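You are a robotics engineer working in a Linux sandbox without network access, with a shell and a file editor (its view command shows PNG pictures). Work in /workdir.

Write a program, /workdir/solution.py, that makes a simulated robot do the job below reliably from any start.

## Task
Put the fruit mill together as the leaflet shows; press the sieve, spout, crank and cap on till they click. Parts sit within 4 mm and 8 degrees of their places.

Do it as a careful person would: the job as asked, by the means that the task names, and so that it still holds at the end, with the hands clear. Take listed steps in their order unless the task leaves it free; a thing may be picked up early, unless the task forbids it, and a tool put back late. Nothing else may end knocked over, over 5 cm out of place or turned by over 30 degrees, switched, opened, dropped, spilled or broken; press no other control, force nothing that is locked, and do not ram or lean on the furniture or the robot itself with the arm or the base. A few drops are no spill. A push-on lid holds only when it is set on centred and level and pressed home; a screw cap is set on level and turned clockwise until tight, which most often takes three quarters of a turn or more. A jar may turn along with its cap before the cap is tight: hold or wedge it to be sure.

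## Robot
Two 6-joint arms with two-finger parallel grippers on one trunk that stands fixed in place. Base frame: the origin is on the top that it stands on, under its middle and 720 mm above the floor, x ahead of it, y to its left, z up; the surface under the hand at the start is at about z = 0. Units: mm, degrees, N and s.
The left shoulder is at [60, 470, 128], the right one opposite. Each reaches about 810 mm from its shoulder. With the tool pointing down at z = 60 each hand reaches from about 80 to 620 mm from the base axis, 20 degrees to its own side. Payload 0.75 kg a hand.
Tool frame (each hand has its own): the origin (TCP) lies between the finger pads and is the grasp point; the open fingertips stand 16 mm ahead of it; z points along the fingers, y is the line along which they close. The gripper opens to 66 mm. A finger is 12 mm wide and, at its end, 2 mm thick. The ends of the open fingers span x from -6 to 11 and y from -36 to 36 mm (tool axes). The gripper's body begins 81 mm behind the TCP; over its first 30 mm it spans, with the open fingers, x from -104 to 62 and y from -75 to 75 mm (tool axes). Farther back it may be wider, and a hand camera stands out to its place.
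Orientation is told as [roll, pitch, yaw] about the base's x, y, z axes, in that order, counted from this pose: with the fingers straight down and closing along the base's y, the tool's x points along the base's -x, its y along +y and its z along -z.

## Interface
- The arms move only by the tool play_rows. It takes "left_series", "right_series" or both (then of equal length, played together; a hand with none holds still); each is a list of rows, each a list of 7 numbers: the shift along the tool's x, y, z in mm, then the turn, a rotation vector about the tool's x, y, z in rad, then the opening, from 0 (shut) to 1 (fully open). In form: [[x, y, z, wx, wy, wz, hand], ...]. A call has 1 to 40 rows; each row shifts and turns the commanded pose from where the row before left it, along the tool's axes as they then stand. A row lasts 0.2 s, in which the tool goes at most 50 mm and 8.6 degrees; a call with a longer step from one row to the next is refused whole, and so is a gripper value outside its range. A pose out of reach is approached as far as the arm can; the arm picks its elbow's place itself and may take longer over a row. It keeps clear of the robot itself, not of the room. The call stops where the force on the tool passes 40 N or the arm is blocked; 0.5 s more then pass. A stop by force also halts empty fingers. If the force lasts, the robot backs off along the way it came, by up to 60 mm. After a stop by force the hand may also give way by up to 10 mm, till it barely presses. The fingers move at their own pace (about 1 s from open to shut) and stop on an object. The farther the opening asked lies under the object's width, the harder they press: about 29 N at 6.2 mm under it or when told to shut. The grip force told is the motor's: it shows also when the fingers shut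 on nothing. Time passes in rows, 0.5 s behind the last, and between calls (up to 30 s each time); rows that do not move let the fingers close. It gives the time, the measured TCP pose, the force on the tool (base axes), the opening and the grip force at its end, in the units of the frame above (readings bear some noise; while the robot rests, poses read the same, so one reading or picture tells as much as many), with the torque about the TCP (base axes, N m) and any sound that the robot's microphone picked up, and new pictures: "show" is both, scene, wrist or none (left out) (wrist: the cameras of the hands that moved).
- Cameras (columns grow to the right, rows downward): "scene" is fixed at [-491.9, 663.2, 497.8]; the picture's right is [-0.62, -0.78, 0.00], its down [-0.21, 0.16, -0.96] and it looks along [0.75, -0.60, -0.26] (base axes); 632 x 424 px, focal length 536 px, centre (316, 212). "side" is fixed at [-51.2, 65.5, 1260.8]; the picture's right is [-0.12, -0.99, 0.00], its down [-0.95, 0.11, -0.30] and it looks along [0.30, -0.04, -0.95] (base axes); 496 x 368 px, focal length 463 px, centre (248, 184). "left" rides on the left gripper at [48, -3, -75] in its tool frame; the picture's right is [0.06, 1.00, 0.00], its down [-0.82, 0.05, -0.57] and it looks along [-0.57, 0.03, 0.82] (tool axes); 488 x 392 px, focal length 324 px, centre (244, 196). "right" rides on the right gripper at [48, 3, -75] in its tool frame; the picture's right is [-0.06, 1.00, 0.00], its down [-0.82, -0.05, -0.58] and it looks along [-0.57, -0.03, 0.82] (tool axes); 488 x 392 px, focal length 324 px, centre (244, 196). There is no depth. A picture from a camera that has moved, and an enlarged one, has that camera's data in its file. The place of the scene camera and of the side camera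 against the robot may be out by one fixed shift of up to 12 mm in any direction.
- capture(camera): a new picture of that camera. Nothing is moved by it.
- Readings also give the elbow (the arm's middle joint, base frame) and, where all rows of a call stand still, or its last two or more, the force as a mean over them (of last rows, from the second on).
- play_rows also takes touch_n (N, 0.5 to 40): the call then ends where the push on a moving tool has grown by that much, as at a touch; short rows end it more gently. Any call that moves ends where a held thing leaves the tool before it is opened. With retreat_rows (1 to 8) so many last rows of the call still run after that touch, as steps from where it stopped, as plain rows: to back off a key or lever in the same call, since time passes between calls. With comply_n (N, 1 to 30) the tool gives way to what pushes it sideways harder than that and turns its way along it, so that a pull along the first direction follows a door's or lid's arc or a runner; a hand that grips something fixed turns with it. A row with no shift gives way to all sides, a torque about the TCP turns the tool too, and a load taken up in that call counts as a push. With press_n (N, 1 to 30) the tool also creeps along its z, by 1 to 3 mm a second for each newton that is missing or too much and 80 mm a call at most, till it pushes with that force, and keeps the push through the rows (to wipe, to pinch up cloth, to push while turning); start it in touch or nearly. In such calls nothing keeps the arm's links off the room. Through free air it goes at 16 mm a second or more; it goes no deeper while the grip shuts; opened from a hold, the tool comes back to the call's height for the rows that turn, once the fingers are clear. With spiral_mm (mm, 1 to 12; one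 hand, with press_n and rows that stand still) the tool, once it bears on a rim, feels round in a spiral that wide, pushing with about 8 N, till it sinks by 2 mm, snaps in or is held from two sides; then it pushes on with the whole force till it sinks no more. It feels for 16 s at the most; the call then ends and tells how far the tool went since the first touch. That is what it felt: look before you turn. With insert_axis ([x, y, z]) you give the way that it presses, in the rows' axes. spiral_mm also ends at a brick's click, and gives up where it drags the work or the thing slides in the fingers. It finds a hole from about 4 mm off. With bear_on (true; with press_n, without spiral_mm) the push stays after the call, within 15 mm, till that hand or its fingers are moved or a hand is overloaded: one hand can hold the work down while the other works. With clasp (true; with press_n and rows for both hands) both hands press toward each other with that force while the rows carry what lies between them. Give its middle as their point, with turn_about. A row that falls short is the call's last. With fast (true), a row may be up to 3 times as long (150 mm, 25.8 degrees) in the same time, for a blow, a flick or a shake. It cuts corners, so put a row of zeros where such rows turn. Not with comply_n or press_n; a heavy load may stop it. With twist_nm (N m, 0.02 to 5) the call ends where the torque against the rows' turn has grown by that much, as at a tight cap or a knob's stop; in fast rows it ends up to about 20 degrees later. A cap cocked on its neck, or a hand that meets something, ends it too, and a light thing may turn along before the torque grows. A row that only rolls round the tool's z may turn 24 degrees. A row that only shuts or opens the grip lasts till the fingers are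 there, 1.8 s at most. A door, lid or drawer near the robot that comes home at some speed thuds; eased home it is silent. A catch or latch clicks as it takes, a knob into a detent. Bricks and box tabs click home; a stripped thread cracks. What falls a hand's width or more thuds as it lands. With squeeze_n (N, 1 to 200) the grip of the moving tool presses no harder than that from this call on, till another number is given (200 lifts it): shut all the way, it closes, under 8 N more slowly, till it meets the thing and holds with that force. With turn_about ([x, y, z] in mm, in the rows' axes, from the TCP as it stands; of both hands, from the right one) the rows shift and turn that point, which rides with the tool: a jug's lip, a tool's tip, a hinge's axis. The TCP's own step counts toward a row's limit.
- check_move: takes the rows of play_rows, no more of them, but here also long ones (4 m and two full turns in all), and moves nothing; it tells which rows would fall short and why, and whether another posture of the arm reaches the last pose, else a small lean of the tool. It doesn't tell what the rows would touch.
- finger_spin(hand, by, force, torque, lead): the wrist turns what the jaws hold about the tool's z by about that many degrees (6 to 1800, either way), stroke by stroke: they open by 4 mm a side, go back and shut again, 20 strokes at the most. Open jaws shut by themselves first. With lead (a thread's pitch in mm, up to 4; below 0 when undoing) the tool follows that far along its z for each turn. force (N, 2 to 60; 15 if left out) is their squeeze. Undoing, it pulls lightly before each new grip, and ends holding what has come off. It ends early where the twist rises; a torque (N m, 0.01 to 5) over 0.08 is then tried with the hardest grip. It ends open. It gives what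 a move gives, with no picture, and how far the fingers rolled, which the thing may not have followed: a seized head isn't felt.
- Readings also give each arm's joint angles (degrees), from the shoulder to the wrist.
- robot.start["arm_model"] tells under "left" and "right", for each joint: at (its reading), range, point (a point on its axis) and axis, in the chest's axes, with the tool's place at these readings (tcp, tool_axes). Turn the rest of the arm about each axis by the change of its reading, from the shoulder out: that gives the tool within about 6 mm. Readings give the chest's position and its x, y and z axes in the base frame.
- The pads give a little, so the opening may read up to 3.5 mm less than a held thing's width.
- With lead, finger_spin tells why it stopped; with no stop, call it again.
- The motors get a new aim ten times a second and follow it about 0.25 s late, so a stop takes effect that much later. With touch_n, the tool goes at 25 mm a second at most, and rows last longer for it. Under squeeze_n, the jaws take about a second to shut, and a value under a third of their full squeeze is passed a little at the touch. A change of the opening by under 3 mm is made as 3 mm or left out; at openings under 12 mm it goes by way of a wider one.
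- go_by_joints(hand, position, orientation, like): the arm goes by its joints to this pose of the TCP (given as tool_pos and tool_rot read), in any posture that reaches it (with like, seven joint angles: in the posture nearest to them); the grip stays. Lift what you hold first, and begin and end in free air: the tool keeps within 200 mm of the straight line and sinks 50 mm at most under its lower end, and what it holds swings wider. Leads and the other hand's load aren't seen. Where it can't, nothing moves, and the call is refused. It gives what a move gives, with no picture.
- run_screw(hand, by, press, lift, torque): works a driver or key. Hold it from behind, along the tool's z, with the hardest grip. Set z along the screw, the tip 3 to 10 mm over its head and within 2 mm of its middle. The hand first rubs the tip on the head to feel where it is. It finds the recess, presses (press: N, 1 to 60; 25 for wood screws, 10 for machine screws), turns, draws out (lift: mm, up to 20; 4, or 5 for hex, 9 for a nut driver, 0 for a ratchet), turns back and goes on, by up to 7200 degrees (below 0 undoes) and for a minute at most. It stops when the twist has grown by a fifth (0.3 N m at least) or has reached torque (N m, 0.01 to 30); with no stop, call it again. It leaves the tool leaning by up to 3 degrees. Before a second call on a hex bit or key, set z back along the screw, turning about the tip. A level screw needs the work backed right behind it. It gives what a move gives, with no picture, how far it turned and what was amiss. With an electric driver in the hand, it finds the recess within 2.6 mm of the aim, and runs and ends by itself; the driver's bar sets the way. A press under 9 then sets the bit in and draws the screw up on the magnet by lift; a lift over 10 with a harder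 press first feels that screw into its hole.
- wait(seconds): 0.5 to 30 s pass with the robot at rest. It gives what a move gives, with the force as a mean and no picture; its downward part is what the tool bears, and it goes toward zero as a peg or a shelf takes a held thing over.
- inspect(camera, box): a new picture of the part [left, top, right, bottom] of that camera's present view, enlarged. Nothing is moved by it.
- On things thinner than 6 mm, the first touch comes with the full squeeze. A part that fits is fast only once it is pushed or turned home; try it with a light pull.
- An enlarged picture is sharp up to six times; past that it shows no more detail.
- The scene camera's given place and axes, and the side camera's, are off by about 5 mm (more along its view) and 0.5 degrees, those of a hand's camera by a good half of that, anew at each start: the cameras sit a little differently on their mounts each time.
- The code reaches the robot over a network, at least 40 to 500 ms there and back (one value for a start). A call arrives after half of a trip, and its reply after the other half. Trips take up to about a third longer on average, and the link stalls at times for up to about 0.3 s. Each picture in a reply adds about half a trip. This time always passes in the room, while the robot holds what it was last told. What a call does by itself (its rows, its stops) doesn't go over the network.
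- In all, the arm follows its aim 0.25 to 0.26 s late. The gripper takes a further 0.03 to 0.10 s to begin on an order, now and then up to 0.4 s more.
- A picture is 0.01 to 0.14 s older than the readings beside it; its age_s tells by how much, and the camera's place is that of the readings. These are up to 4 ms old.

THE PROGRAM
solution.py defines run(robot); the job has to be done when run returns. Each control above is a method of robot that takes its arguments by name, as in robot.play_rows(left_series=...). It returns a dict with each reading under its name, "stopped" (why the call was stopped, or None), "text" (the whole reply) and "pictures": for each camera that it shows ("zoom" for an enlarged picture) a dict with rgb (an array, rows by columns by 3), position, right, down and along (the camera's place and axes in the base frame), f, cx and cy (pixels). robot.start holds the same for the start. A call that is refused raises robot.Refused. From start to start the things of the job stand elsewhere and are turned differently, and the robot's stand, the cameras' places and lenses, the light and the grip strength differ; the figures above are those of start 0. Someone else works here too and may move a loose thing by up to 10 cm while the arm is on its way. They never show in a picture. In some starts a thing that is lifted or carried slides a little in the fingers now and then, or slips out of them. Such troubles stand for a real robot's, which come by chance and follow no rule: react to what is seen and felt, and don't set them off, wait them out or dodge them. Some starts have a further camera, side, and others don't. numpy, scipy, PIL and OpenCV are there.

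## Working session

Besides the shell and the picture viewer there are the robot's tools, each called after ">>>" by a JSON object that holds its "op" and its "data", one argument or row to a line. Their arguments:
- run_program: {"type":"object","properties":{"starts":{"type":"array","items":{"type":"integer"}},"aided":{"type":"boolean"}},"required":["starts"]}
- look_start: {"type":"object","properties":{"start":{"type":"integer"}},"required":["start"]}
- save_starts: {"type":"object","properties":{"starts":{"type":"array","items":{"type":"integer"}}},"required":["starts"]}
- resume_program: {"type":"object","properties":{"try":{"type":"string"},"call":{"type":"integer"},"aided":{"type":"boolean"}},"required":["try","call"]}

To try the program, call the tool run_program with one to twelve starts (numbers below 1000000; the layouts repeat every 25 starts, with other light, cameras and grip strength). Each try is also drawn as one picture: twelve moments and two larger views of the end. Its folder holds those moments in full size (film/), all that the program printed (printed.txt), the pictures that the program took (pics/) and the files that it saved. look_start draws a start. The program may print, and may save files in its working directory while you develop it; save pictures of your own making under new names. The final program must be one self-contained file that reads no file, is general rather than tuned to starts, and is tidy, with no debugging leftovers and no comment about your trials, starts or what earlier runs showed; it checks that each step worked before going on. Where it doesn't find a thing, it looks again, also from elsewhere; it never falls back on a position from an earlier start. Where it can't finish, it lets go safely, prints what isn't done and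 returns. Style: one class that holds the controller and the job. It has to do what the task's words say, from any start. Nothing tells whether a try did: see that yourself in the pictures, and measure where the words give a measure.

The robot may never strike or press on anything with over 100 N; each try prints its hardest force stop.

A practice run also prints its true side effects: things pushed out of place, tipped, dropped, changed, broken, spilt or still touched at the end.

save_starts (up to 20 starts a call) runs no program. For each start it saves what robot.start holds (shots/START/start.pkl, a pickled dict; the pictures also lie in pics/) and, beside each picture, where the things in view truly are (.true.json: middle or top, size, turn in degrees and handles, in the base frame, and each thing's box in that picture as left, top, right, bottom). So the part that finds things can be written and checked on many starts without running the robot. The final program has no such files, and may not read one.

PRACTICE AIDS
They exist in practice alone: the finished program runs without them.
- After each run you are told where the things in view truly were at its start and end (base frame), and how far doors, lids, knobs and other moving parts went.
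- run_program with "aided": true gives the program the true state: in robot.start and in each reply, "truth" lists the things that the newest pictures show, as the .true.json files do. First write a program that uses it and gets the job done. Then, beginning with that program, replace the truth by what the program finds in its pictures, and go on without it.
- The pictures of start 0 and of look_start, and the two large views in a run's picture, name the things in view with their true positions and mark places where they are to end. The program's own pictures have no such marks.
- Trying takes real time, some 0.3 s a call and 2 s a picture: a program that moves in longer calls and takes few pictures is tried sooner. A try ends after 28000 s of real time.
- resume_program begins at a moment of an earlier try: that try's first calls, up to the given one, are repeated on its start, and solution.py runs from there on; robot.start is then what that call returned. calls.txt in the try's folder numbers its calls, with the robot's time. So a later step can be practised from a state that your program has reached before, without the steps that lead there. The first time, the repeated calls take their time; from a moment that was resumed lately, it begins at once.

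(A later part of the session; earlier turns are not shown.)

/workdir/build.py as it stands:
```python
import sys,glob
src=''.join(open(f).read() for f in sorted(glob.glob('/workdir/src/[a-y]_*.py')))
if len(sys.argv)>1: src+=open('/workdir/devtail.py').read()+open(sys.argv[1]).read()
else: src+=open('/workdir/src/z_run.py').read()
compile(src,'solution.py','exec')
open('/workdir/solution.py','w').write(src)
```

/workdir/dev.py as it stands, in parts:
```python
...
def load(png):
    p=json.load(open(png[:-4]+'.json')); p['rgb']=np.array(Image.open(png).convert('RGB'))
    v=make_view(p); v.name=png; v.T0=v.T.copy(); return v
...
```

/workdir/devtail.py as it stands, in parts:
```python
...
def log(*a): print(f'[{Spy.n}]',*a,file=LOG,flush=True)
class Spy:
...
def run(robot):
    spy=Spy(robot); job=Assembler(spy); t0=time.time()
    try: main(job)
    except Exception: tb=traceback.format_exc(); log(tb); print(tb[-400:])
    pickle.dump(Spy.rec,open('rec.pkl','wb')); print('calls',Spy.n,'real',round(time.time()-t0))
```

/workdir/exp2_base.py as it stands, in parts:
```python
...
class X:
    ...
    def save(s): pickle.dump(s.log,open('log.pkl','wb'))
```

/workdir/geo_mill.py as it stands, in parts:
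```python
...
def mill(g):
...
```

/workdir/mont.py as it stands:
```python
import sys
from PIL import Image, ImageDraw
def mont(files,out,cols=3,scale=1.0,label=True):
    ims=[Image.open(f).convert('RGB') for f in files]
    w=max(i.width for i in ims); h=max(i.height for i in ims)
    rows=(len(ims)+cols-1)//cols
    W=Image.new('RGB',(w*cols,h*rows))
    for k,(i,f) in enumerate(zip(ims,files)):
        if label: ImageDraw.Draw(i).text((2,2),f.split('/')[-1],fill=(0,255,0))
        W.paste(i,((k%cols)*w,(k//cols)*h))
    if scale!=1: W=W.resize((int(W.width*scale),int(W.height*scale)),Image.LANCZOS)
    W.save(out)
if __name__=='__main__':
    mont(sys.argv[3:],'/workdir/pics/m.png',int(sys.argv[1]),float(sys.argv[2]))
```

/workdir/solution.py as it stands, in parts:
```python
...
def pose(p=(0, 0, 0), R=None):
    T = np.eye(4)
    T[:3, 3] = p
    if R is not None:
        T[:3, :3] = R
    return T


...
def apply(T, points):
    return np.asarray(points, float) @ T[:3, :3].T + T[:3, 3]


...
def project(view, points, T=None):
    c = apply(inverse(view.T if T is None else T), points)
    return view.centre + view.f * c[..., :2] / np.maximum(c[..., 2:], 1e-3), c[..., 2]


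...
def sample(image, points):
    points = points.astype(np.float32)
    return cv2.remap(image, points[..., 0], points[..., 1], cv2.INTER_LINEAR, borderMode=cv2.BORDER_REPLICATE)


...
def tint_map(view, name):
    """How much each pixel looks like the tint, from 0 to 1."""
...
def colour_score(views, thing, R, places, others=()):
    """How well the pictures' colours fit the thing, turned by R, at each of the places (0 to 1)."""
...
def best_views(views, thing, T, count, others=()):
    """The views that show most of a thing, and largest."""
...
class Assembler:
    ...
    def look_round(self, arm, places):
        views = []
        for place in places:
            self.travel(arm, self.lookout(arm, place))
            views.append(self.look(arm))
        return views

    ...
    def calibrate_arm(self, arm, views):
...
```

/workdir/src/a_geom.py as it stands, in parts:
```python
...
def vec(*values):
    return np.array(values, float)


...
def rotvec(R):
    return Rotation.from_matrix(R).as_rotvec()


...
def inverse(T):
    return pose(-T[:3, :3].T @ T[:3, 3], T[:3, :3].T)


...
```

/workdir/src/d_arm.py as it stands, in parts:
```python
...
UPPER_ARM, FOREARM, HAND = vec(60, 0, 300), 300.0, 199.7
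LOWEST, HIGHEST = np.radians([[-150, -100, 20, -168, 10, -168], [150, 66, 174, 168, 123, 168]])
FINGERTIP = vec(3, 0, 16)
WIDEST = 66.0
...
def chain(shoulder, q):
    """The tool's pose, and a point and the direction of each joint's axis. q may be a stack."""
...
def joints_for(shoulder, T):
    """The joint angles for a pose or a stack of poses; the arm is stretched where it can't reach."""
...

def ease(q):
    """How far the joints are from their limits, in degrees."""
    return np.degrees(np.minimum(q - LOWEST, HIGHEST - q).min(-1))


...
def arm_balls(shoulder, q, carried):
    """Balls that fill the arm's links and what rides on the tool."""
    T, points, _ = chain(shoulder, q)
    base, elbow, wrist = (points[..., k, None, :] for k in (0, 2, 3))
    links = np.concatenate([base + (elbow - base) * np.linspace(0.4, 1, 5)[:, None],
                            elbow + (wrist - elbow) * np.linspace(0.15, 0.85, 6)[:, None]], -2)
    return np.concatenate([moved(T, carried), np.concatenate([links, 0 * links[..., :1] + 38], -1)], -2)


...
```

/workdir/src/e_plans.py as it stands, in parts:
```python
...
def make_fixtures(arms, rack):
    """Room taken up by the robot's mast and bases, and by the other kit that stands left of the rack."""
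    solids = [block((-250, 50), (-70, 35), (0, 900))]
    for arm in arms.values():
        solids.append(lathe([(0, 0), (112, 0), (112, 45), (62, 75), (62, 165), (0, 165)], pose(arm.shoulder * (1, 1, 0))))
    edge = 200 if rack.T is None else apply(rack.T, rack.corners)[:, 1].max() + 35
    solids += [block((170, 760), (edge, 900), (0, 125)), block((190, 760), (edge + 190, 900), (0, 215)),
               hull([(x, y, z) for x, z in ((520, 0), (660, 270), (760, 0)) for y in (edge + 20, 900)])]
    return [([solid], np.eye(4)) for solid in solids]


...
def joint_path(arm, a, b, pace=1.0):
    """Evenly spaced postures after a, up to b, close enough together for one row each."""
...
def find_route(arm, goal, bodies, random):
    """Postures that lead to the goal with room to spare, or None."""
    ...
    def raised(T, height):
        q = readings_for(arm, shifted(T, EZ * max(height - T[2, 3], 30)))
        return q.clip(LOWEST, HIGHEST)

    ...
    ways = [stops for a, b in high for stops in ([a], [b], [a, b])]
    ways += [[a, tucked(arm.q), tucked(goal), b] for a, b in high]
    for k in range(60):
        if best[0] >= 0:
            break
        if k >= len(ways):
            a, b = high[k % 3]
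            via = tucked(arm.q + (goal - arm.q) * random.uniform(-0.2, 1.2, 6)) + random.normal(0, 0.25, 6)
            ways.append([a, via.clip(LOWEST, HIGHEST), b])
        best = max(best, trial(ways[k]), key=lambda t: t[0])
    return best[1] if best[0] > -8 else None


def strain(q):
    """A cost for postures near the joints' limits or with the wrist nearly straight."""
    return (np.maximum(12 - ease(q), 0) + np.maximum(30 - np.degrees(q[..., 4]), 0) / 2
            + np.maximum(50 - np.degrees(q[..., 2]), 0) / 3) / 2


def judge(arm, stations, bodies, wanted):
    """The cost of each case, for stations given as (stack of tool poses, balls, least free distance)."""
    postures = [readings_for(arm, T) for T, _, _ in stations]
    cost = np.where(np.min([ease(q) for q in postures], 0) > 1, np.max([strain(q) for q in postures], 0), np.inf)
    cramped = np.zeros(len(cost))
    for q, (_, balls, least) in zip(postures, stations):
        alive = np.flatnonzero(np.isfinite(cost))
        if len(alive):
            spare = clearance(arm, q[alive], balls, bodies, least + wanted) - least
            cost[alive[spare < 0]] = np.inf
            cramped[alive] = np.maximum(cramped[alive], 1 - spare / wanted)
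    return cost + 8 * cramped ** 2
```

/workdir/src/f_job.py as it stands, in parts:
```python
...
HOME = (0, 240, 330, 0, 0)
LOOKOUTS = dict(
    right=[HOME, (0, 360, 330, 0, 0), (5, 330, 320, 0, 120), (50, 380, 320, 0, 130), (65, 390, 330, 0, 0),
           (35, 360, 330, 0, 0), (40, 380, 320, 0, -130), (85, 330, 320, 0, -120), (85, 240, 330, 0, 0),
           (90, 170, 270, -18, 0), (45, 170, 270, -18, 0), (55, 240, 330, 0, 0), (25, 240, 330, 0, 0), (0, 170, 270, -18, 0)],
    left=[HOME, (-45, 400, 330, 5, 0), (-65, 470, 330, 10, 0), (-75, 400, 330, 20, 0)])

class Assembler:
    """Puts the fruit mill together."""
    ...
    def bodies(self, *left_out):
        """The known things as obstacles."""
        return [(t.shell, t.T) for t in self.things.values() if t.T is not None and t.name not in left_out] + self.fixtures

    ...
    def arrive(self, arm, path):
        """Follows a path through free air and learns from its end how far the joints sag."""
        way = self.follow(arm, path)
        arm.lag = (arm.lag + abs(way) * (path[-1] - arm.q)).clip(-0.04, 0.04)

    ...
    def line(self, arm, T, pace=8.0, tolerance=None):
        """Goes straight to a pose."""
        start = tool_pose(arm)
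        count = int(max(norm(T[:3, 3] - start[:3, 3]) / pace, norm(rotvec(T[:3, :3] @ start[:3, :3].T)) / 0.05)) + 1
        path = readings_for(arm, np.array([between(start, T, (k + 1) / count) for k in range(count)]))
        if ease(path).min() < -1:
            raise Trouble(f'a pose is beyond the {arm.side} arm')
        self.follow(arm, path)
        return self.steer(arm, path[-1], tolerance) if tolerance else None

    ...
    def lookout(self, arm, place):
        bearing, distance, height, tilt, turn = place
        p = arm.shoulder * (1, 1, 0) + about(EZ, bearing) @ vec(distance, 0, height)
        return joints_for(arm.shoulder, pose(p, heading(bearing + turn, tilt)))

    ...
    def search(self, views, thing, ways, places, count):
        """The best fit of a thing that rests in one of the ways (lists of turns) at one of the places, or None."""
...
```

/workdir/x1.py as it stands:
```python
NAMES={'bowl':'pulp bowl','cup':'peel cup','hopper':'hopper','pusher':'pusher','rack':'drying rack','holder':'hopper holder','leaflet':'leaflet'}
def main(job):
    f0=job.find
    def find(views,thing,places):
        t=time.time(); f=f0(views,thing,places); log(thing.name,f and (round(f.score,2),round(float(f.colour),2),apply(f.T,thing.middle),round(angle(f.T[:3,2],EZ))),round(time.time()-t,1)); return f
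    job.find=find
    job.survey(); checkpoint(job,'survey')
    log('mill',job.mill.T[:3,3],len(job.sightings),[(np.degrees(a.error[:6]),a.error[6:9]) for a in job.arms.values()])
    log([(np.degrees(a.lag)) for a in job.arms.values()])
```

```bash
cd /workdir && cut -c1-330 runs/013_start4/log.txt | sed 's/array//g'
```

```text
[3] (45, 90, 0, (260, -10)) (19, ([160., -10.,  45.]), ([ 78.,  28.,  85.,   0.,  67., -12.])) right hand would fall short: row 19, 20, 21, 22, 23, 24, 25, 26, 27, 28, 29, 30, 31, 32, 33, 34, 35, 36, 37, 38, 39, 40 (row 19: the arm would meet the robot's body; short by 9.0 mm and 0.0 degrees; no clear posture reaches t
[4] (45, 90, 0, (230, -230)) (20, ([ 132., -141.,   45.]), ([ 78.,   6., 119.,   0.,  54., -12.])) right hand would fall short: row 20, 21, 22, 23, 24, 25, 26, 27, 28, 29, 30, 31, 32, 33, 34, 35, 36, 37, 38, 39, 40 (row 20: the arm would meet the robot's body; short by 6.0 mm and 0.0 degrees; no clear posture reaches t
[5] (45, 90, 0, (40, -290)) (4, ([  40., -290.,   45.]), ([ 96., -22., 150.,  -0.,  52.,   6.])) right hand would fall short: row 4, 5, 6, 7, 8, 9, 10, 11, 12, 13, 14, 15, 16, 17, 18, 19, 20, 21, 22, 23, 24, 25, 26, 27, 28, 29, 30, 31, 32, 33, 34, 35, 36, 37, 38, 39, 40 (row 4: the arm would meet the robot's body; shor
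[6] (45, 90, 30, (260, -10)) (22, ([140., -10.,  45.]), ([ 77.,  14., 114.,  16.,  23., -26.])) ["(row 22: the arm would meet the robot's body; short by"]
[7] (45, 90, 30, (230, -230)) (23, ([ 114., -124.,   45.]), ([ 78.,  -4., 139.,  22.,  16., -32.])) ["(row 23: the arm would meet the robot's body; short by"]
[8] (45, 90, 30, (40, -290)) (3, ([ 134., -264.,  114.]), ([ 78., -38., 149., -11.,  48.,  19.])) ["(row 3: the arm would meet the robot's body; short by "]
[9] (45, 0, 0, (260, -10)) (19, ([160., -10.,  45.]), ([78., 28., 85.,  0., 67., 78.])) ["(row 19: the arm would meet the robot's body; short by"]
[10] (45, 0, 0, (230, -230)) (20, ([ 132., -141.,   45.]), ([ 78.,   6., 119.,   0.,  54.,  78.])) ["(row 20: the arm would meet the robot's body; short by"]
[11] (45, 0, 0, (40, -290)) (4, ([  40., -290.,   45.]), ([ 96., -22., 150.,  -0.,  52.,  96.])) ["(row 4: the arm would meet the robot's body; short by "]
[12] (45, -35, 0, (260, -10)) (19, ([160., -10.,  45.]), ([ 78.,  28.,  85.,   0.,  67., 113.])) ["(row 19: the arm would meet the robot's body; short by"]
[13] (45, -35, 0, (230, -230)) (20, ([ 132., -141.,   45.]), ([ 78.,   6., 119.,   0.,  54., 113.])) ["(row 20: the arm would meet the robot's body; short by"]
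[14] (45, -35, 0, (40, -290)) (4, ([  40., -290.,   45.]), ([ 96., -22., 150.,  -0.,  52., 131.])) ["(row 4: the arm would meet the robot's body; short by "]
[15] (45, 180, 0, (260, -10)) (19, ([160., -10.,  45.]), ([  78.,   28.,   85.,    0.,   67., -102.])) ["(row 19: the arm would meet the robot's body; short by"]
[16] (45, 180, 0, (230, -230)) (20, ([ 132., -141.,   45.]), ([  78.,    6.,  119.,    0.,   54., -102.])) ["(row 20: the arm would meet the robot's body; short by"]
[17] (45, 180, 0, (40, -290)) (4, ([  40., -290.,   45.]), ([ 96., -22., 150.,  -0.,  52., -84.])) ["(row 4: the arm would meet the robot's body; short by "]
[18] (320, 90, 0, (260, -10)) (5, ([253., -10., 320.]), ([ 67.,  40.,  12.,   0., 128., -23.])) ['(row 5: joint 5 at its end (1 is at the shoulder); sho']
[19] (320, 90, 0, (230, -230)) (20, ([ 132., -141.,  320.]), ([ 78.,  -2.,  74.,   0., 107., -12.])) ["(row 20: the arm would meet the robot's body; short by"]
[20] (320, 90, 0, (40, -290)) (4, ([  40., -290.,  320.]), ([ 96., -31., 100.,   0., 110.,   6.])) ["(row 4: the arm would meet the robot's body; short by "]
[21] (320, 0, 0, (260, -10)) (5, ([253., -10., 320.]), ([ 67.,  40.,  12.,   0., 128.,  67.])) ['(row 5: joint 5 at its end (1 is at the shoulder); sho']
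[22] (320, 0, 0, (230, -230)) (20, ([ 132., -141.,  320.]), ([ 78.,  -2.,  74.,   0., 107.,  78.])) ["(row 20: the arm would meet the robot's body; short by"]
[23] (320, 0, 0, (40, -290)) (4, ([  40., -290.,  320.]), ([ 96., -31., 100.,   0., 110.,  96.])) ["(row 4: the arm would meet the robot's body; short by "]
[24] (320, -35, 0, (260, -10)) (5, ([253., -10., 320.]), ([ 67.,  40.,  12.,   0., 128., 102.])) ['(row 5: joint 5 at its end (1 is at the shoulder); sho']
[25] (320, -35, 0, (230, -230)) (20, ([ 132., -141.,  320.]), ([ 78.,  -2.,  74.,   0., 107., 113.])) ["(row 20: the arm would meet the robot's body; short by"]
[26] (320, -35, 0, (40, -290)) (4, ([  40., -290.,  320.]), ([ 96., -31., 100.,   0., 110., 131.])) ["(row 4: the arm would meet the robot's body; short by "]
[27] (320, 180, 0, (260, -10)) (5, ([253., -10., 320.]), ([  67.,   40.,   12.,    0.,  128., -113.])) ['(row 5: joint 5 at its end (1 is at the shoulder); sho']
[28] (320, 180, 0, (230, -230)) (20, ([ 132., -141.,  320.]), ([  78.,   -2.,   74.,    0.,  107., -102.])) ["(row 20: the arm would meet the robot's body; short by"]
[29] (320, 180, 0, (40, -290)) (4, ([  40., -290.,  320.]), ([ 96., -31., 100.,   0., 110., -84.])) ["(row 4: the arm would meet the robot's body; short by "]
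[30] ('base', 30, 20, 0) (28, ([ 185., -424.,   30.]), ([ 20., -31., 159.,   0.,  51.,   0.])) ["(row 28: the arm would meet the robot's body; short by"]
[31] ('base', 30, 110, 0) (22, ([ 220., -412.,   30.]), ([ 20., -22., 153.,   0.,  48., -90.])) ["(row 22: the arm would meet the robot's body; short by"]
[32] ('base', 30, 190, 0) (28, ([ 185., -424.,   30.]), ([  20.,  -31.,  159.,    0.,   51., -170.])) ["(row 28: the arm would meet the robot's body; short by"]
[33] ('base', 30, 110, 30) (23, ([ 214., -414.,   30.]), ([ -11.,  -11.,  152.,   30.,   60., -141.])) ["(row 23: the arm would meet the robot's body; short by"]
[34] ('base', 30, 20, -20) (31, ([ 168., -431.,   30.]), ([ 20., -16., 152.,   0.,  64.,   0.])) ["(row 31: the arm would meet the robot's body; short by"]
[35] ('base', 120, 20, 0) (40, ([ 116., -449.,  120.]), ([ 20., -63., 153.,   0.,  90.,  -0.])) ["(row 40: the arm would meet the robot's body; short by"]
[36] ('base', 120, 110, 0) (35, ([ 145., -439.,  120.]), ([ 20., -54., 150.,   0.,  84., -90.])) ["(row 35: the arm would meet the robot's body; short by"]
[37] ('base', 120, 190, 0) (40, ([ 116., -449.,  120.]), ([  20.,  -63.,  153.,    0.,   90., -170.])) ["(row 40: the arm would meet the robot's body; short by"]
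[38] ('base', 120, 110, 30) (35, ([ 145., -439.,  120.]), ([ -28.,  -40.,  150.,   20.,   93., -141.])) ["(row 35: the arm would meet the robot's body; short by"]
[39] ('base', 120, 20, -20) (39, ([ 122., -447.,  120.]), ([ 20., -41., 148.,  -0.,  94.,  -0.])) ["(row 39: the arm would meet the robot's body; short by"]
```

```bash
cd /workdir && cat > t22.py <<'E'
import json,glob,numpy as np,pickle
L={}
for k in range(25):
    th={}
    for kk in (k,k+25):
        for f in glob.glob(f'shots/{kk}/pics/*.true.json'):
            for t in json.load(open(f))['things']:
                if t['centre'][1]<200: th[t['name']]=t
    L[k]=th
    s=lambda n:'%4.0f,%4.0f'%tuple(th[n]['centre'][:2])+('T' if th[n]['tilt']%90 or (n=='pusher' and th[n]['tilt']) else ' ') if n in th else '    ?     '
    print('%2d'%k,'|'.join(s(n) for n in('pulp bowl','peel cup','hopper','pusher','auger','crank cap','crank')),th['auger']['yaw'] if 'auger' in th else '')
pickle.dump(L,open('layouts.pkl','wb'))
E
python3 t22.py
```

```text
 0  463,-277 | 222,-488 | 584,-547 | 186,-245 | 173, -11 | 402,  49 | 386, -38  -88.0
 1  266,-413 | 225,-215 | 431,-201 | 176,-283 | 168,  90 | 405, 105 | 372,  23  -99.0
 2  239,-186 | 260,-396 | 524,-532 | 181,-358 | 145,  -4 | 371,  69 | 359, -19  -85.0
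 3  134,-261 | 249,-198 | 414,-481 | 457,-374 | 217,  22 | 451,  58 | 426, -27  -94.0
 4  256,-447 | 472,-373 | 206,-304 | 490,-277 | 228,  12 | 465,  23 | 431, -58  -100.0
 5  233,-454 | 217,-299 | 440,-417 | 117,-349 | 211, -65 | 432,  22 | 426, -66  -81.0
 6  406,-321 |  59,-235 | 167,-273 | 218,-395 | 168,  68 | 399, 120 | 380,  34  -90.0
 7  220,-389 |   7,-245 | 387,-207 | 192,-218 | 102,  62 | 332, 119 | 314,  32  -89.0
 8  161,-105 | 365,-363 | 403,-251T| 186,-303 | 116,  66 | 349, 107 | 325,  21  -93.0
 9  234,-467 | 230,-308 | 475,-291T| 451,-434 | 209,  21 | 440,  72 | 421, -14  -90.0
10  206,-398 | 196,-149 | 395,-381T| 430,-236 | 226,  42 | 460,  80 | 435,  -5  -94.0
11  404,-349 | 404,-210 | 211,-405 | 169,-240 | 167,  87 | 402, 110 | 373,  27  -97.0
12  393,-213 | 186,-151 | 450,-463T|  15,-269 |  93,  63 | 327,  99 | 302,  15  -94.0
13  127,-192 | 210,-341 | 396,-346 | 438,-116 | 177,  84 | 414,  97 | 381,  15  -100.0
14  414,-315 | 213,-438 | 219,-347T| 543,-403 | 136,  -5 | 339, 117 | 348,  29  -72.0
15  113,-228 | 168,-103 | 305,-310 | 487,-203T| 236, 101 | 471, 131 | 444,  47  -95.0
16  226,-429 | 201,-155 | 404,-344 | 124,-306 | 143,  42 | 378,  69 | 350, -15  -96.0
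17  130,-162 | 429,-174 | 139,-325 | 430,-365 | 131,  75 | 365, 112 | 341,  27  -94.0
18  152,-276 | 270,-323 | 230,-578 | 346,-449 | 180, -59 | 414, -22 | 389,-107  -94.0
19  228,-455 | 212,-168 | 451,-407T| 341,-265 | 202,  12 | 438,  31 | 407, -52  -98.0
20  159,-222 | 397,-213 | 493,-452 | 136,-322 | 175,  96 | 411,  85 | 370,   7  -105.0
21  222,-405 | 219,-216 | 576,-560T| 453,-381 | 199,  31 | 431,  75 | 409, -11  -92.0
22  222,-335 | 218,-223 | 413,-517 | 470,-374 | 199, -57 | 431,  -9 | 410, -95  -91.0
23  394,-444 | 157,-269 | 569,-552 | 231,-368 | 136, -71 | 365, -11 | 349, -98  -88.0
24  404,-281 |  75,-322 | 316,-436 | 187,-171 | 171,  27 | 395, 103 | 385,  15  -84.0
```

```bash
cd /workdir && cat > x2.py <<'E'
import re
def main(job):
    for a in job.arms.values(): job.arrive(a,joint_path(a,a.q,job.lookout(a,HOME)))
    for a in job.arms.values():
      for place in (HOME,(0,230,120,0,0),(0,450,150,20,0)):
        for s in(1,-1):
            qa=joints_for(a.shoulder,a.aim); q0=job.lookout(a,place)
            qs=[qa+(q0-qa)*k for k in(.5,1)]+[q0+np.radians(vec(s*w,0,0,0,0,0)) for w in [20,40]+list(np.arange(60,167,3))]
            rows=[];T0=a.aim
            for T in chain(a.shoulder,np.array(qs))[0]:
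                D=inverse(T0)@T; rows.append([float(x) for x in np.r_[D[:3,3],rotvec(D[:3,:3]),1]]); T0=T
            r=job.robot.check_move(**{a.side+'_series':rows}); m=re.search(r'short: row ([\d, ]+)',r['text'])
            bad=[round(np.degrees(qs[int(k)-1][0])) for k in re.findall(r'\d+',m.group(1))] if m else None
            log(a.side,place,bad and (bad[0],bad[-1],len(bad)),re.findall(r'\(row.{0,150}',r['text'])[:1])
    log({k:v for k,v in r.items() if k!='text'})
E
python3 build.py x2.py
```

```text
(no output)
```

>>> {"op": "run_program", "data": {
  "starts": [7]
}}

```text
start 7: the program ran to its end; ended at 7 s after 14 calls; force stops 0; side effects: none; picture: runs/014_start7/film.png
truly, at the start (base frame, mm): pulp bowl middle [220.0, -389.0, 24.0], turned 98.0 degrees; peel cup middle [7.0, -245.0, 26.0], turned -74.0 degrees; auger middle [102.0, 62.0, 40.0], turned -89.0 degrees; mill seal middle [262.0, 156.0, 40.0], turned -6.0 degrees; brass collar middle [253.0, 100.0, 40.0], turned -117.0 degrees; hopper middle [387.0, -207.0, 37.0], turned -109.0 degrees; pusher middle [192.0, -218.0, 49.0], turned -18.0 degrees; cone sieve middle [175.0, 122.0, 40.0], turned 95.0 degrees; peel spout middle [187.0, 21.0, 40.0], turned 95.0 degrees; crank middle [314.0, 32.0, 41.0], turned 7.0 degrees; crank cap middle [332.0, 119.0, 40.0], turned 100.0 degrees; leaflet middle [583.0, 552.0, 133.0], turned -90.0 degrees; press handle middle [365.0, 362.0, 17.0], turned -90.0 degrees; cross beam middle [440.0, 322.0, 31.0], turned -90.0 degrees; drain disc middle [280.0, 372.0, 13.0], turned -90.0 degrees; spindle middle [285.0, 257.0, 65.0], turned -90.0 degrees
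truly, at the end (base frame, mm): pulp bowl middle [220.0, -389.0, 24.0], turned 98.0 degrees; peel cup middle [7.0, -245.0, 26.0], turned -74.0 degrees; auger middle [102.0, 62.0, 40.0], turned -89.0 degrees; mill seal middle [262.0, 156.0, 40.0], turned -6.0 degrees; brass collar middle [253.0, 100.0, 40.0], turned -117.0 degrees; hopper middle [387.0, -207.0, 37.0], turned -109.0 degrees; pusher middle [192.0, -218.0, 49.0], turned -18.0 degrees; cone sieve middle [175.0, 122.0, 40.0], turned 95.0 degrees; peel spout middle [187.0, 21.0, 40.0], turned 95.0 degrees; crank middle [314.0, 32.0, 41.0], turned 7.0 degrees; crank cap middle [332.0, 119.0, 40.0], turned 100.0 degrees; spindle middle [285.0, 257.0, 65.0], turned -90.0 degrees; drain disc middle [280.0, 372.0, 13.0], turned -90.0 degrees; hopper holder middle [375.0, -455.0, 11.0], turned -90.0 degrees; press handle middle [365.0, 362.0, 17.0], turned -90.0 degrees; washer middle [195.0, 382.0, 19.0], turned -90.0 degrees
calls 14 real 6
```

```bash
cd /workdir && cut -c1-250 runs/014_start7/log.txt; python3 mont.py 2 1 shots/7/pics/000_scene.png $(ls shots/*7/pics/000_side.png shots/32/pics/000_side.png shots/12/pics/000_side.png 2>/dev/null | head -1)
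```

```text
[3] right (0, 240, 330, 0, 0) (78, 165, 30) ["(row 11: the arm would meet the robot's body; short by 11.0 mm and 2.0 degrees; no clear posture reaches the last pose from here)"]
[4] right (0, 240, 330, 0, 0) (-66, -165, 34) ["(row 7: the arm would meet the robot's body; short by 8.0 mm and 2.0 degrees; no clear posture reaches the last pose from here)"]
[5] right (0, 230, 120, 0, 0) (78, 165, 30) ["(row 11: the arm would meet the robot's body; short by 6.0 mm and 2.0 degrees; no clear posture reaches the last pose from here)"]
[6] right (0, 230, 120, 0, 0) (-66, -165, 34) ["(row 7: the arm would meet the robot's body; short by 5.0 mm and 1.0 degrees; no clear posture reaches the last pose from here)"]
[7] right (0, 450, 150, 20, 0) (78, 165, 30) ["(row 11: the arm would meet the robot's body; short by 13.0 mm and 2.0 degrees; no clear posture reaches the last pose from here)"]
[8] right (0, 450, 150, 20, 0) (-66, -165, 34) ["(row 7: the arm would meet the robot's body; short by 6.0 mm and 1.0 degrees; no clear posture reaches the last pose from here)"]
[9] left (0, 240, 330, 0, 0) (66, 165, 34) ["(row 7: the arm would meet the robot's body; short by 6.0 mm and 2.0 degrees; no clear posture reaches the last pose from here)"]
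[10] left (0, 240, 330, 0, 0) (-78, -165, 30) ["(row 11: the arm would meet the robot's body; short by 11.0 mm and 3.0 degrees; no clear posture reaches the last pose from here)"]
[11] left (0, 230, 120, 0, 0) (66, 165, 34) ["(row 7: the arm would meet the robot's body; short by 5.0 mm and 1.0 degrees; no clear posture reaches the last pose from here)"]
[12] left (0, 230, 120, 0, 0) (-78, -165, 30) ["(row 11: the arm would meet the robot's body; short by 6.0 mm and 2.0 degrees; no clear posture reaches the last pose from here)"]
[13] left (0, 450, 150, 20, 0) (66, 165, 34) ["(row 7: the arm would meet the robot's body; short by 6.0 mm and 1.0 degrees; no clear posture reaches the last pose from here)"]
[14] left (0, 450, 150, 20, 0) (-78, -165, 30) ["(row 11: the arm would meet the robot's body; short by 13.0 mm and 2.0 degrees; no clear posture reaches the last pose from here)"]
[14] {'stopped': None, 'left hand would fall short': "row 11, 12, 13, 14, 15, 16, 17, 18, 19, 20, 21, 22, 23, 24, 25, 26, 27, 28, 29, 30, 31, 32, 33, 34, 35, 36, 37, 38, 39, 40 (row 11: the arm would meet the robot's body; short by 13.0 mm and 2.0 de
```

View /workdir/pics/m.png

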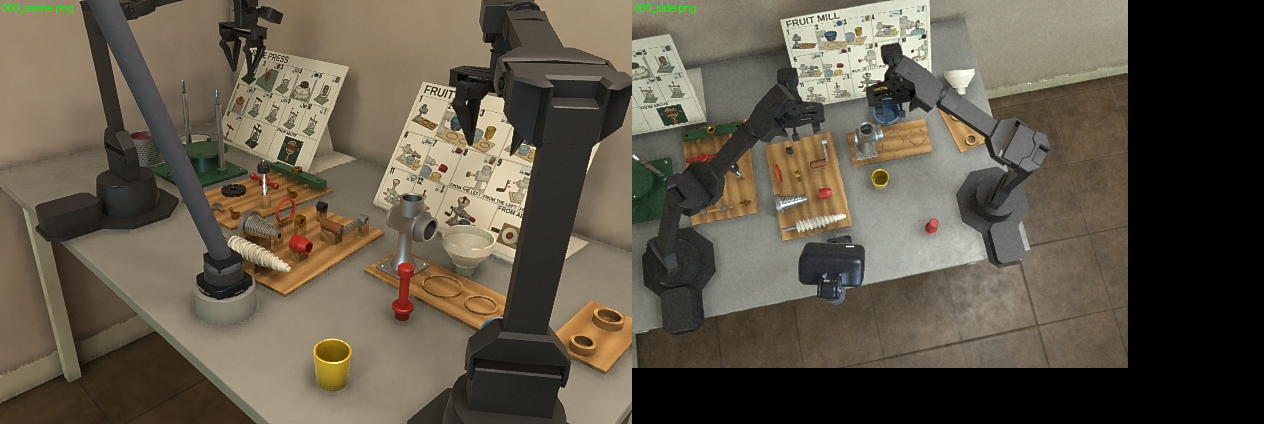

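```bash
cd /workdir && python3 - <<'E'
s=open('src/d_arm.py').read()
s=s.replace("LOWEST, HIGHEST = np.radians([[-150, -100, 20, -168, 10, -168], [150, 66, 174, 168, 123, 168]])\n",
"RANGES = dict(right=np.radians([[-62, -100, 20, -168, 10, -168], [76, 66, 174, 168, 123, 168]]),\n              left=np.radians([[-76, -100, 20, -168, 10, -168], [62, 66, 174, 168, 123, 168]]))\n")
s=s.replace('''def ease(q):
    """How far the joints are from their limits, in degrees."""
    return np.degrees(np.minimum(q - LOWEST, HIGHEST - q).min(-1))''','''def ease(arm, q):
    """How far the joints are from their limits, in degrees."""
    lowest, highest = RANGES[arm.side]
    return np.degrees(np.minimum(q - lowest, highest - q).min(-1))''')
open('src/d_arm.py','w').write(s)
s=open('src/e_plans.py').read()
s=s.replace("q.clip(LOWEST, HIGHEST)","q.clip(*RANGES[arm.side])").replace("via.clip(LOWEST, HIGHEST)","via.clip(*RANGES[arm.side])")
s=s.replace("def strain(q):","def strain(arm, q):").replace("12 - ease(q)","8 - ease(arm, q)").replace("[ease(q) for q","[ease(arm, q) for q").replace("[strain(q) for q","[strain(arm, q) for q")
s=s.replace("(112, 45), (62, 75), (62, 165), (0, 165)","(112, 25), (85, 45), (85, 190), (0, 190)")
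open('src/e_plans.py','w').write(s)
s=open('src/f_job.py').read()
s=s.replace("ease(path)","ease(arm, path)")
s=s.replace("""(40, 380, 320, 0, -130), (85, 330, 320, 0, -120), (85, 240, 330, 0, 0),
           (90, 170, 270, -18, 0), (45, 170, 270, -18, 0),""","""(40, 380, 320, 0, -130), (72, 330, 320, 0, 110), (72, 240, 330, 0, 0),
           (72, 170, 270, -10, 45), (45, 170, 270, -18, 0),""").replace("(-75, 400, 330, 20, 0)","(-72, 400, 330, 20, 0)")
open('src/f_job.py','w').write(s)
E
python3 build.py x1.py && cat > t23.py <<'E'
import pickle,sys,os
os.chdir('/tmp'); sys.path.insert(0,'/workdir')
import solution as S, numpy as np
class R: start=pickle.load(open('/workdir/shots/4/start.pkl','rb'))
j=S.Assembler(R)
for a in j.arms.values():
    a.q=j.lookout(a,S.HOME)
    for p in S.LOOKOUTS[a.side]:
        g=j.lookout(a,p); r=S.find_route(a,g,j.bodies(),j.random); print(r is not None and len(r),round(S.ease(a,g)),end='; '); a.q=g
E
python3 t23.py
```

```text
1 14; 5 12; 21 16; False 13; False 10; False 12; 22 13; False 4; 19 4; 8 -3; 18 9; 14 14; 13 14; 14 9; 1 14; False 16; False 11; 7 4; 
```

>>> {"op": "run_program", "data": {
  "starts": [4]
}}

```text
start 4: the program ran to its end; ended at 13 s after 8 calls; force stops 0; side effects: none; picture: runs/015_start4/film.png
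truly, at the start (base frame, mm): pulp bowl middle [256.0, -447.0, 24.0], turned 40.0 degrees; peel cup middle [472.0, -374.0, 26.0], turned -40.0 degrees; auger middle [228.0, 12.0, 40.0], turned -100.0 degrees; mill seal middle [404.0, 73.0, 40.0], turned -17.0 degrees; brass collar middle [385.0, 19.0, 40.0], turned -129.0 degrees; hopper middle [206.0, -304.0, 37.0], turned -111.0 degrees; pusher middle [490.0, -277.0, 49.0], turned 127.0 degrees; cone sieve middle [312.0, 56.0, 40.0], turned 84.0 degrees; peel spout middle [304.0, -45.0, 40.0], turned 84.0 degrees; crank middle [431.0, -59.0, 41.0], turned -4.0 degrees; crank cap middle [465.0, 23.0, 40.0], turned 89.0 degrees; leaflet middle [634.0, 502.0, 133.0], turned -90.0 degrees; press handle middle [415.0, 312.0, 17.0], turned -90.0 degrees; hopper holder middle [425.0, -505.0, 11.0], turned -90.0 degrees; drain disc middle [330.0, 322.0, 13.0], turned -90.0 degrees; washer middle [245.0, 332.0, 19.0], turned -90.0 degrees
truly, at the end (base frame, mm): pulp bowl middle [256.0, -447.0, 24.0], turned 40.0 degrees; peel cup middle [472.0, -374.0, 26.0], turned -40.0 degrees; auger middle [228.0, 12.0, 40.0], turned -100.0 degrees; mill seal middle [404.0, 73.0, 40.0], turned -17.0 degrees; brass collar middle [385.0, 19.0, 40.0], turned -129.0 degrees; hopper middle [206.0, -304.0, 37.0], turned -111.0 degrees; pusher middle [490.0, -277.0, 49.0], turned 127.0 degrees; cone sieve middle [312.0, 56.0, 40.0], turned 84.0 degrees; peel spout middle [304.0, -45.0, 40.0], turned 84.0 degrees; crank middle [431.0, -59.0, 41.0], turned -4.0 degrees; crank cap middle [465.0, 23.0, 40.0], turned 89.0 degrees; hopper holder middle [425.0, -505.0, 11.0], turned -90.0 degrees; washer middle [245.0, 332.0, 19.0],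 turned -90.0 degrees; drain disc middle [330.0, 322.0, 13.0], turned -90.0 degrees; spindle middle [335.0, 207.0, 65.0], turned -90.0 degrees; press handle middle [415.0, 312.0, 17.0], turned -90.0 degrees
 "solution.py", line 1255, in look_round
    self.travel(arm, self.lookout(arm, place))
    ~~~~~~~~~~~^^^^^^^^^^^^^^^^^^^^^^^^^^^^^^^
  File "solution.py", line 1216, in travel
    self.travel_alone(arm, goal)
    ~~~~~~~~~~~~~~~~~^^^^^^^^^^^
  File "solution.py", line 1221, in travel_alone
    raise Trouble(f'no free way for the {arm.side} arm')
<run_path>.Trouble: no free way for the right arm

calls 8 real 4
```

```bash
cd /workdir && cut -c1-420 runs/015_start4/log.txt | sed 's/array//g'
```

```text
[8] Traceback (most recent call last):
  File "solution.py", line 1380, in run
    try: main(job)
         ~~~~^^^^^
  File "solution.py", line 1389, in main
    job.survey(); checkpoint(job,'survey')
    ~~~~~~~~~~^^
  File "solution.py", line 1325, in survey
    views = self.look_round(right, LOOKOUTS['right'])
  File "solution.py", line 1255, in look_round
    self.travel(arm, self.lookout(arm, place))
    ~~~~~~~~~~~^^^^^^^^^^^^^^^^^^^^^^^^^^^^^^^
  File "solution.py", line 1216, in travel
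    self.travel_alone(arm, goal)
    ~~~~~~~~~~~~~~~~~^^^^^^^^^^^
  File "solution.py", line 1221, in travel_alone
    raise Trouble(f'no free way for the {arm.side} arm')
<run_path>.Trouble: no free way for the right arm
```

```bash
cd /workdir && sed -i 's/np.linspace(0.4, 1, 5)/np.linspace(0.7, 1, 3)/' src/d_arm.py && sed -i 's/(72, 170, 270, -10, 45)/(66, 170, 270, -8, 45)/' src/f_job.py && sed -i 's/print(tb\[-400:\])/print(tb[-120:])/' devtail.py && python3 build.py x1.py && python3 t23.py
```

```text
1 14; 5 12; 21 16; 10 13; 22 10; 7 12; 22 13; 62 4; 26 4; 7 4; 12 9; 4 14; 6 14; 6 9; 1 14; 12 16; 6 11; 7 4; 
```

>>> {"op": "run_program", "data": {
  "starts": [4]
}}

```text
start 4: the program ran to its end; ended at 93 s after 40 calls; force stops 0; side effects: none; picture: runs/016_start4/film.png
truly, at the start (base frame, mm): pulp bowl middle [256.0, -447.0, 24.0], turned 40.0 degrees; peel cup middle [472.0, -374.0, 26.0], turned -40.0 degrees; auger middle [228.0, 12.0, 40.0], turned -100.0 degrees; mill seal middle [404.0, 73.0, 40.0], turned -17.0 degrees; brass collar middle [385.0, 19.0, 40.0], turned -129.0 degrees; hopper middle [206.0, -304.0, 37.0], turned -111.0 degrees; pusher middle [490.0, -277.0, 49.0], turned 127.0 degrees; cone sieve middle [312.0, 56.0, 40.0], turned 84.0 degrees; peel spout middle [304.0, -45.0, 40.0], turned 84.0 degrees; crank middle [431.0, -59.0, 41.0], turned -4.0 degrees; crank cap middle [465.0, 23.0, 40.0], turned 89.0 degrees; leaflet middle [634.0, 502.0, 133.0], turned -90.0 degrees; press handle middle [415.0, 312.0, 17.0], turned -90.0 degrees; hopper holder middle [425.0, -505.0, 11.0], turned -90.0 degrees; drain disc middle [330.0, 322.0, 13.0], turned -90.0 degrees; washer middle [245.0,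 332.0, 19.0], turned -90.0 degrees
truly, at the end (base frame, mm): pulp bowl middle [256.0, -447.0, 24.0], turned 40.0 degrees; peel cup middle [472.0, -374.0, 26.0], turned -40.0 degrees; auger middle [228.0, 12.0, 40.0], turned -100.0 degrees; mill seal middle [404.0, 73.0, 40.0], turned -17.0 degrees; brass collar middle [385.0, 19.0, 40.0], turned -129.0 degrees; hopper middle [206.0, -304.0, 37.0], turned -111.0 degrees; pusher middle [490.0, -277.0, 49.0], turned 127.0 degrees; cone sieve middle [312.0, 56.0, 40.0], turned 84.0 degrees; peel spout middle [304.0, -45.0, 40.0], turned 84.0 degrees; crank middle [431.0, -59.0, 41.0], turned -4.0 degrees; crank cap middle [465.0, 23.0, 40.0], turned 89.0 degrees; spindle middle [335.0, 207.0, 65.0], turned -90.0 degrees; wing nut middle [250.0, 204.0, 19.0], turned -90.0 degrees; hopper holder middle [425.0, -505.0, 11.0], turned -90.0 degrees; washer middle [245.0, 267.0, 19.0], turned -90.0 degrees; drying rack middle [356.0, 2.0, 17.0], turned -94.0 degrees
^^^^^^^^^^^^^^^^^^^^^^^^^^^^^^^^^^^^^^^^^^^^^^^^^^^^^^^^^^^
AttributeError: Can't get local object 'main.<locals>.find'

calls 40 real 40
```

```bash
cd /workdir && cut -c1-420 runs/016_start4/log.txt | sed 's/array//g' | tail -20
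```

```text
[31] leaflet (np.float64(0.7), 0.9, ([ 615.22, -216.65,  135.33]), 0) 1.4
[31] rack (np.float64(0.28), 0.92, ([359.31,  -3.76,  17.63]), 0) 2.0
[31] holder (np.float64(0.43), 0.96, ([ 423.61, -509.42,   11.64]), 0) 1.8
[31] bowl (np.float64(0.47), 0.93, ([ 255.5 , -450.65,   22.74]), 0) 0.3
[31] cup (np.float64(0.54), 0.74, ([ 472.65, -379.28,   26.32]), 0) 0.3
[31] hopper None 2.1
[31] pusher (np.float64(0.36), 0.93, ([ 491.47, -282.72,   49.26]), 0) 2.2
[40] Traceback (most recent call last):
  File "solution.py", line 1380, in run
    try: main(job)
         ~~~~^^^^^
  File "solution.py", line 1389, in main
    job.survey(); checkpoint(job,'survey')
                  ~~~~~~~~~~^^^^^^^^^^^^^^
  File "solution.py", line 1356, in checkpoint
    pickle.dump((Spy.n,{k:v for k,v in vars(job).items() if k!='robot'}),open(f'ck_{tag}.pkl','wb')); log('checkpoint',tag); print('ck',tag,Spy.n)
    ~~~~~~~~~~~^^^^^^^^^^^^^^^^^^^^^^^^^^^^^^^^^^^^^^^^^^^^^^^^^^^^^^^^^^^^^^^^^^^^^^^^^^^^^^^^^^^^^
AttributeError: Can't get local object 'main.<locals>.find'
```

```bash
cd /workdir && sed -i "s/if k!='robot'})/if k!='robot' and not callable(v)})/" devtail.py && cat > replay.py <<'E'
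import pickle,sys,os,json,glob,numpy as np
from PIL import Image
sys.path.insert(0,'/workdir')
def pic(png):
    p=json.load(open(png[:-4]+'.json')); p['rgb']=np.array(Image.open(png).convert('RGB')); return p
class Replay:
    class Refused(Exception): pass
    def __init__(s,run):
        s.run=glob.glob(f'/workdir/runs/{run}_*' if '_' not in run else f'/workdir/runs/{run}')[0]
        s.rec=pickle.load(open(s.run+'/rec.pkl','rb')); s.k=0
        n=int(s.run.split('start')[-1])
        f=s.run+'/start.pkl'
        s.start=pickle.load(open(f if os.path.exists(f) else f'/workdir/shots/{n}/start.pkl','rb'))
    def __getattr__(s,name):
        def f(**kw):
            n,k,a,r=s.rec[s.k]; s.k+=1
            assert k==name,('diverged',n,k,name)
            r=dict(r)
            if k=='capture': r['pictures']={a['camera']:pic(f"{s.run}/pics/{n:03d}_{a['camera']}.png")}
            return r
        return f
E
sed -i "s/    spy=Spy(robot);/    pickle.dump(robot.start,open('start.pkl','wb')); spy=Spy(robot);/" devtail.py && python3 build.py x1.py && cat > t24.py <<'E'
from replay import *
os.chdir('/tmp'); exec(open('/workdir/solution.py').read())
j=Assembler(Spy(Replay(sys.argv[1])))
right,left=j.arms['right'],j.arms['left']
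for arm in (left, right): j.arrive(arm, joint_path(arm, arm.q, j.lookout(arm, HOME)))
views=j.look_round(right,LOOKOUTS['right']); j.calibrate_arm(right,views)
print(len(j.sightings),j.mill.T[:3,3],np.degrees(right.error[:6]),right.error[6:9])
th=j.things['hopper']; T=pose((206,-308,0))
print(colour_score(views,th,np.eye(3),T[None,:3,3]))
vs=best_views(views,th,T,3); ims=[]
for v in vs:
    uv=project(v,apply(T,th.colours['white']))[0]; print((np.log(sample(v.smooth,uv[None])[0]+8)-v.tone).T.round(2))
    im=v.rgb.copy(); ims+= [im,(np.dstack([tint_map(v,'white')]*3)*255).astype(np.uint8)]
Image.fromarray(np.hstack(ims[:4])).resize((1300,262)).save('/workdir/pics/m.png')
E
python3 t24.py 016
```

```text
Traceback (most recent call last):
  File "/workdir/t24.py", line 6, in <module>
    views=j.look_round(right,LOOKOUTS['right']); j.calibrate_arm(right,views)
  File "<string>", line 1256, in look_round
  File "<string>", line 1246, in look
  File "<string>", line 1349, in f
  File "/workdir/replay.py", line 19, in f
    if k=='capture': r['pictures']={a['camera']:pic(f"{s.run}/pics/{n:03d}_{a['camera']}.png")}
                                                ~~~^^^^^^^^^^^^^^^^^^^^^^^^^^^^^^^^^^^^^^^^^^^
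  File "/workdir/replay.py", line 5, in pic
    p=json.load(open(png[:-4]+'.json')); p['rgb']=np.array(Image.open(png).convert('RGB')); return p
                ~~~~^^^^^^^^^^^^^^^^^^
FileNotFoundError: [Errno 2] No such file or directory: '/workdir/runs/016_start4/pics/006_right.json'
```

View /workdir/pics/m.png

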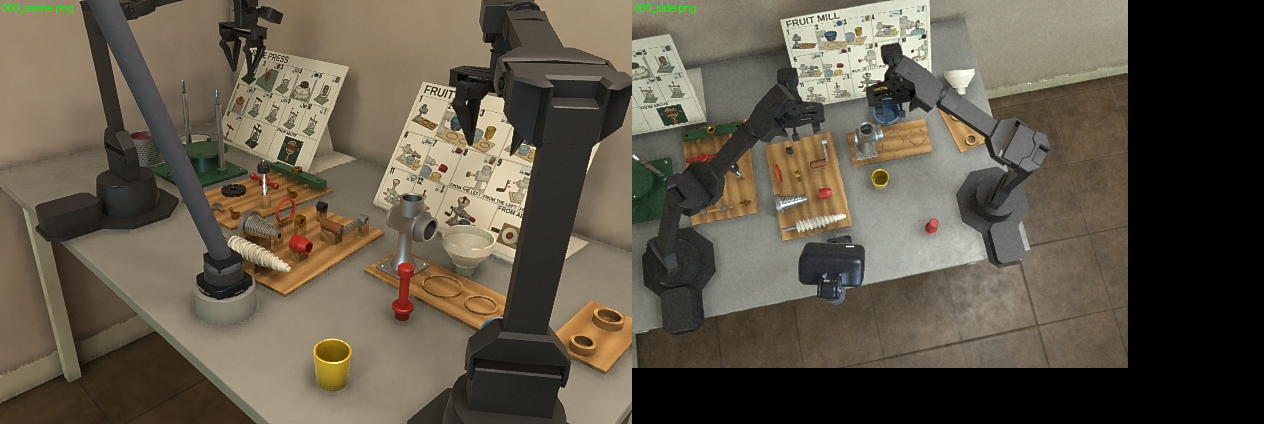

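```bash
cd /workdir && ls runs/016_start4/pics | grep png | tr '\n' ' '; cat runs/016_start4/pics/$(ls runs/016_start4/pics | grep json | tail -1) | tr -d ' \n' | cut -c1-400
```

```text
000_left.png 000_right.png 000_scene.png 000_side.png 004_right.png 007_right.png 010_right.png 012_right.png 015_right.png 017_right.png 020_right.png 025_right.png 028_right.png 030_right.png 033_right.png 035_right.png 037_right.png 040_right.png 044_left.png 047_left.png 049_left.png 052_left.png {"position":[156.5,159.5,379.9],"right":[0.9298,0.3676,-0.016],"down":[0.221,-0.5234,0.8229],"along":[0.2941,-0.7687,-0.568],"f":323.9,"cx":244.0,"cy":196.0,"age_s":0.039}
```

```bash
cd /workdir && python3 - <<'E'
s=open('replay.py').read()
s=s.replace("s.k=0\n","s.k=0\n        n=sum(r[1]=='capture' for r in s.rec); s.pics=sorted(glob.glob(s.run+'/pics/*.png'),key=lambda f:int(f.split('/')[-1].split('_')[0]))[-n:]\n        s.pic_of=dict(zip([r[0] for r in s.rec if r[1]=='capture'],s.pics))\n")
s=s.replace("""pic(f"{s.run}/pics/{n:03d}_{a['camera']}.png")""","pic(s.pic_of[n])")
open('replay.py','w').write(s)
E
python3 t24.py 016
```

```text
8 [ 357.12 -182.82    0.  ] [-0.    0.04  0.15 -1.88 -0.2   1.07] [ 1.48 -1.2  -2.78]
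[0.54]
[[0.42 0.44 0.35 0.25 0.12 0.23 0.4  0.42 0.31 0.31 0.16 0.25]
 [0.45 0.46 0.32 0.22 0.09 0.21 0.44 0.44 0.28 0.28 0.12 0.23]
 [0.4  0.43 0.28 0.17 0.01 0.14 0.41 0.4  0.24 0.24 0.04 0.13]]
[[ 0.27  0.22  0.17  0.05 -0.07  0.08  0.28  0.24  0.15  0.08 -0.05  0.08]
 [ 0.27  0.2   0.15  0.03 -0.11  0.06  0.3   0.24  0.12  0.05 -0.09  0.06]
 [ 0.2   0.16  0.1  -0.03 -0.19 -0.02  0.26  0.19  0.08 -0.01 -0.19 -0.04]]
[[ 0.24  0.17  0.18  0.09  0.02  0.1   0.29  0.28  0.24  0.09  0.41  0.39]
 [ 0.22  0.15  0.15  0.05 -0.02  0.07  0.3   0.27  0.21  0.05  0.44  0.41]
 [ 0.16  0.09  0.1  -0.01 -0.09  0.    0.26  0.21  0.15 -0.01  0.42  0.4 ]]
```

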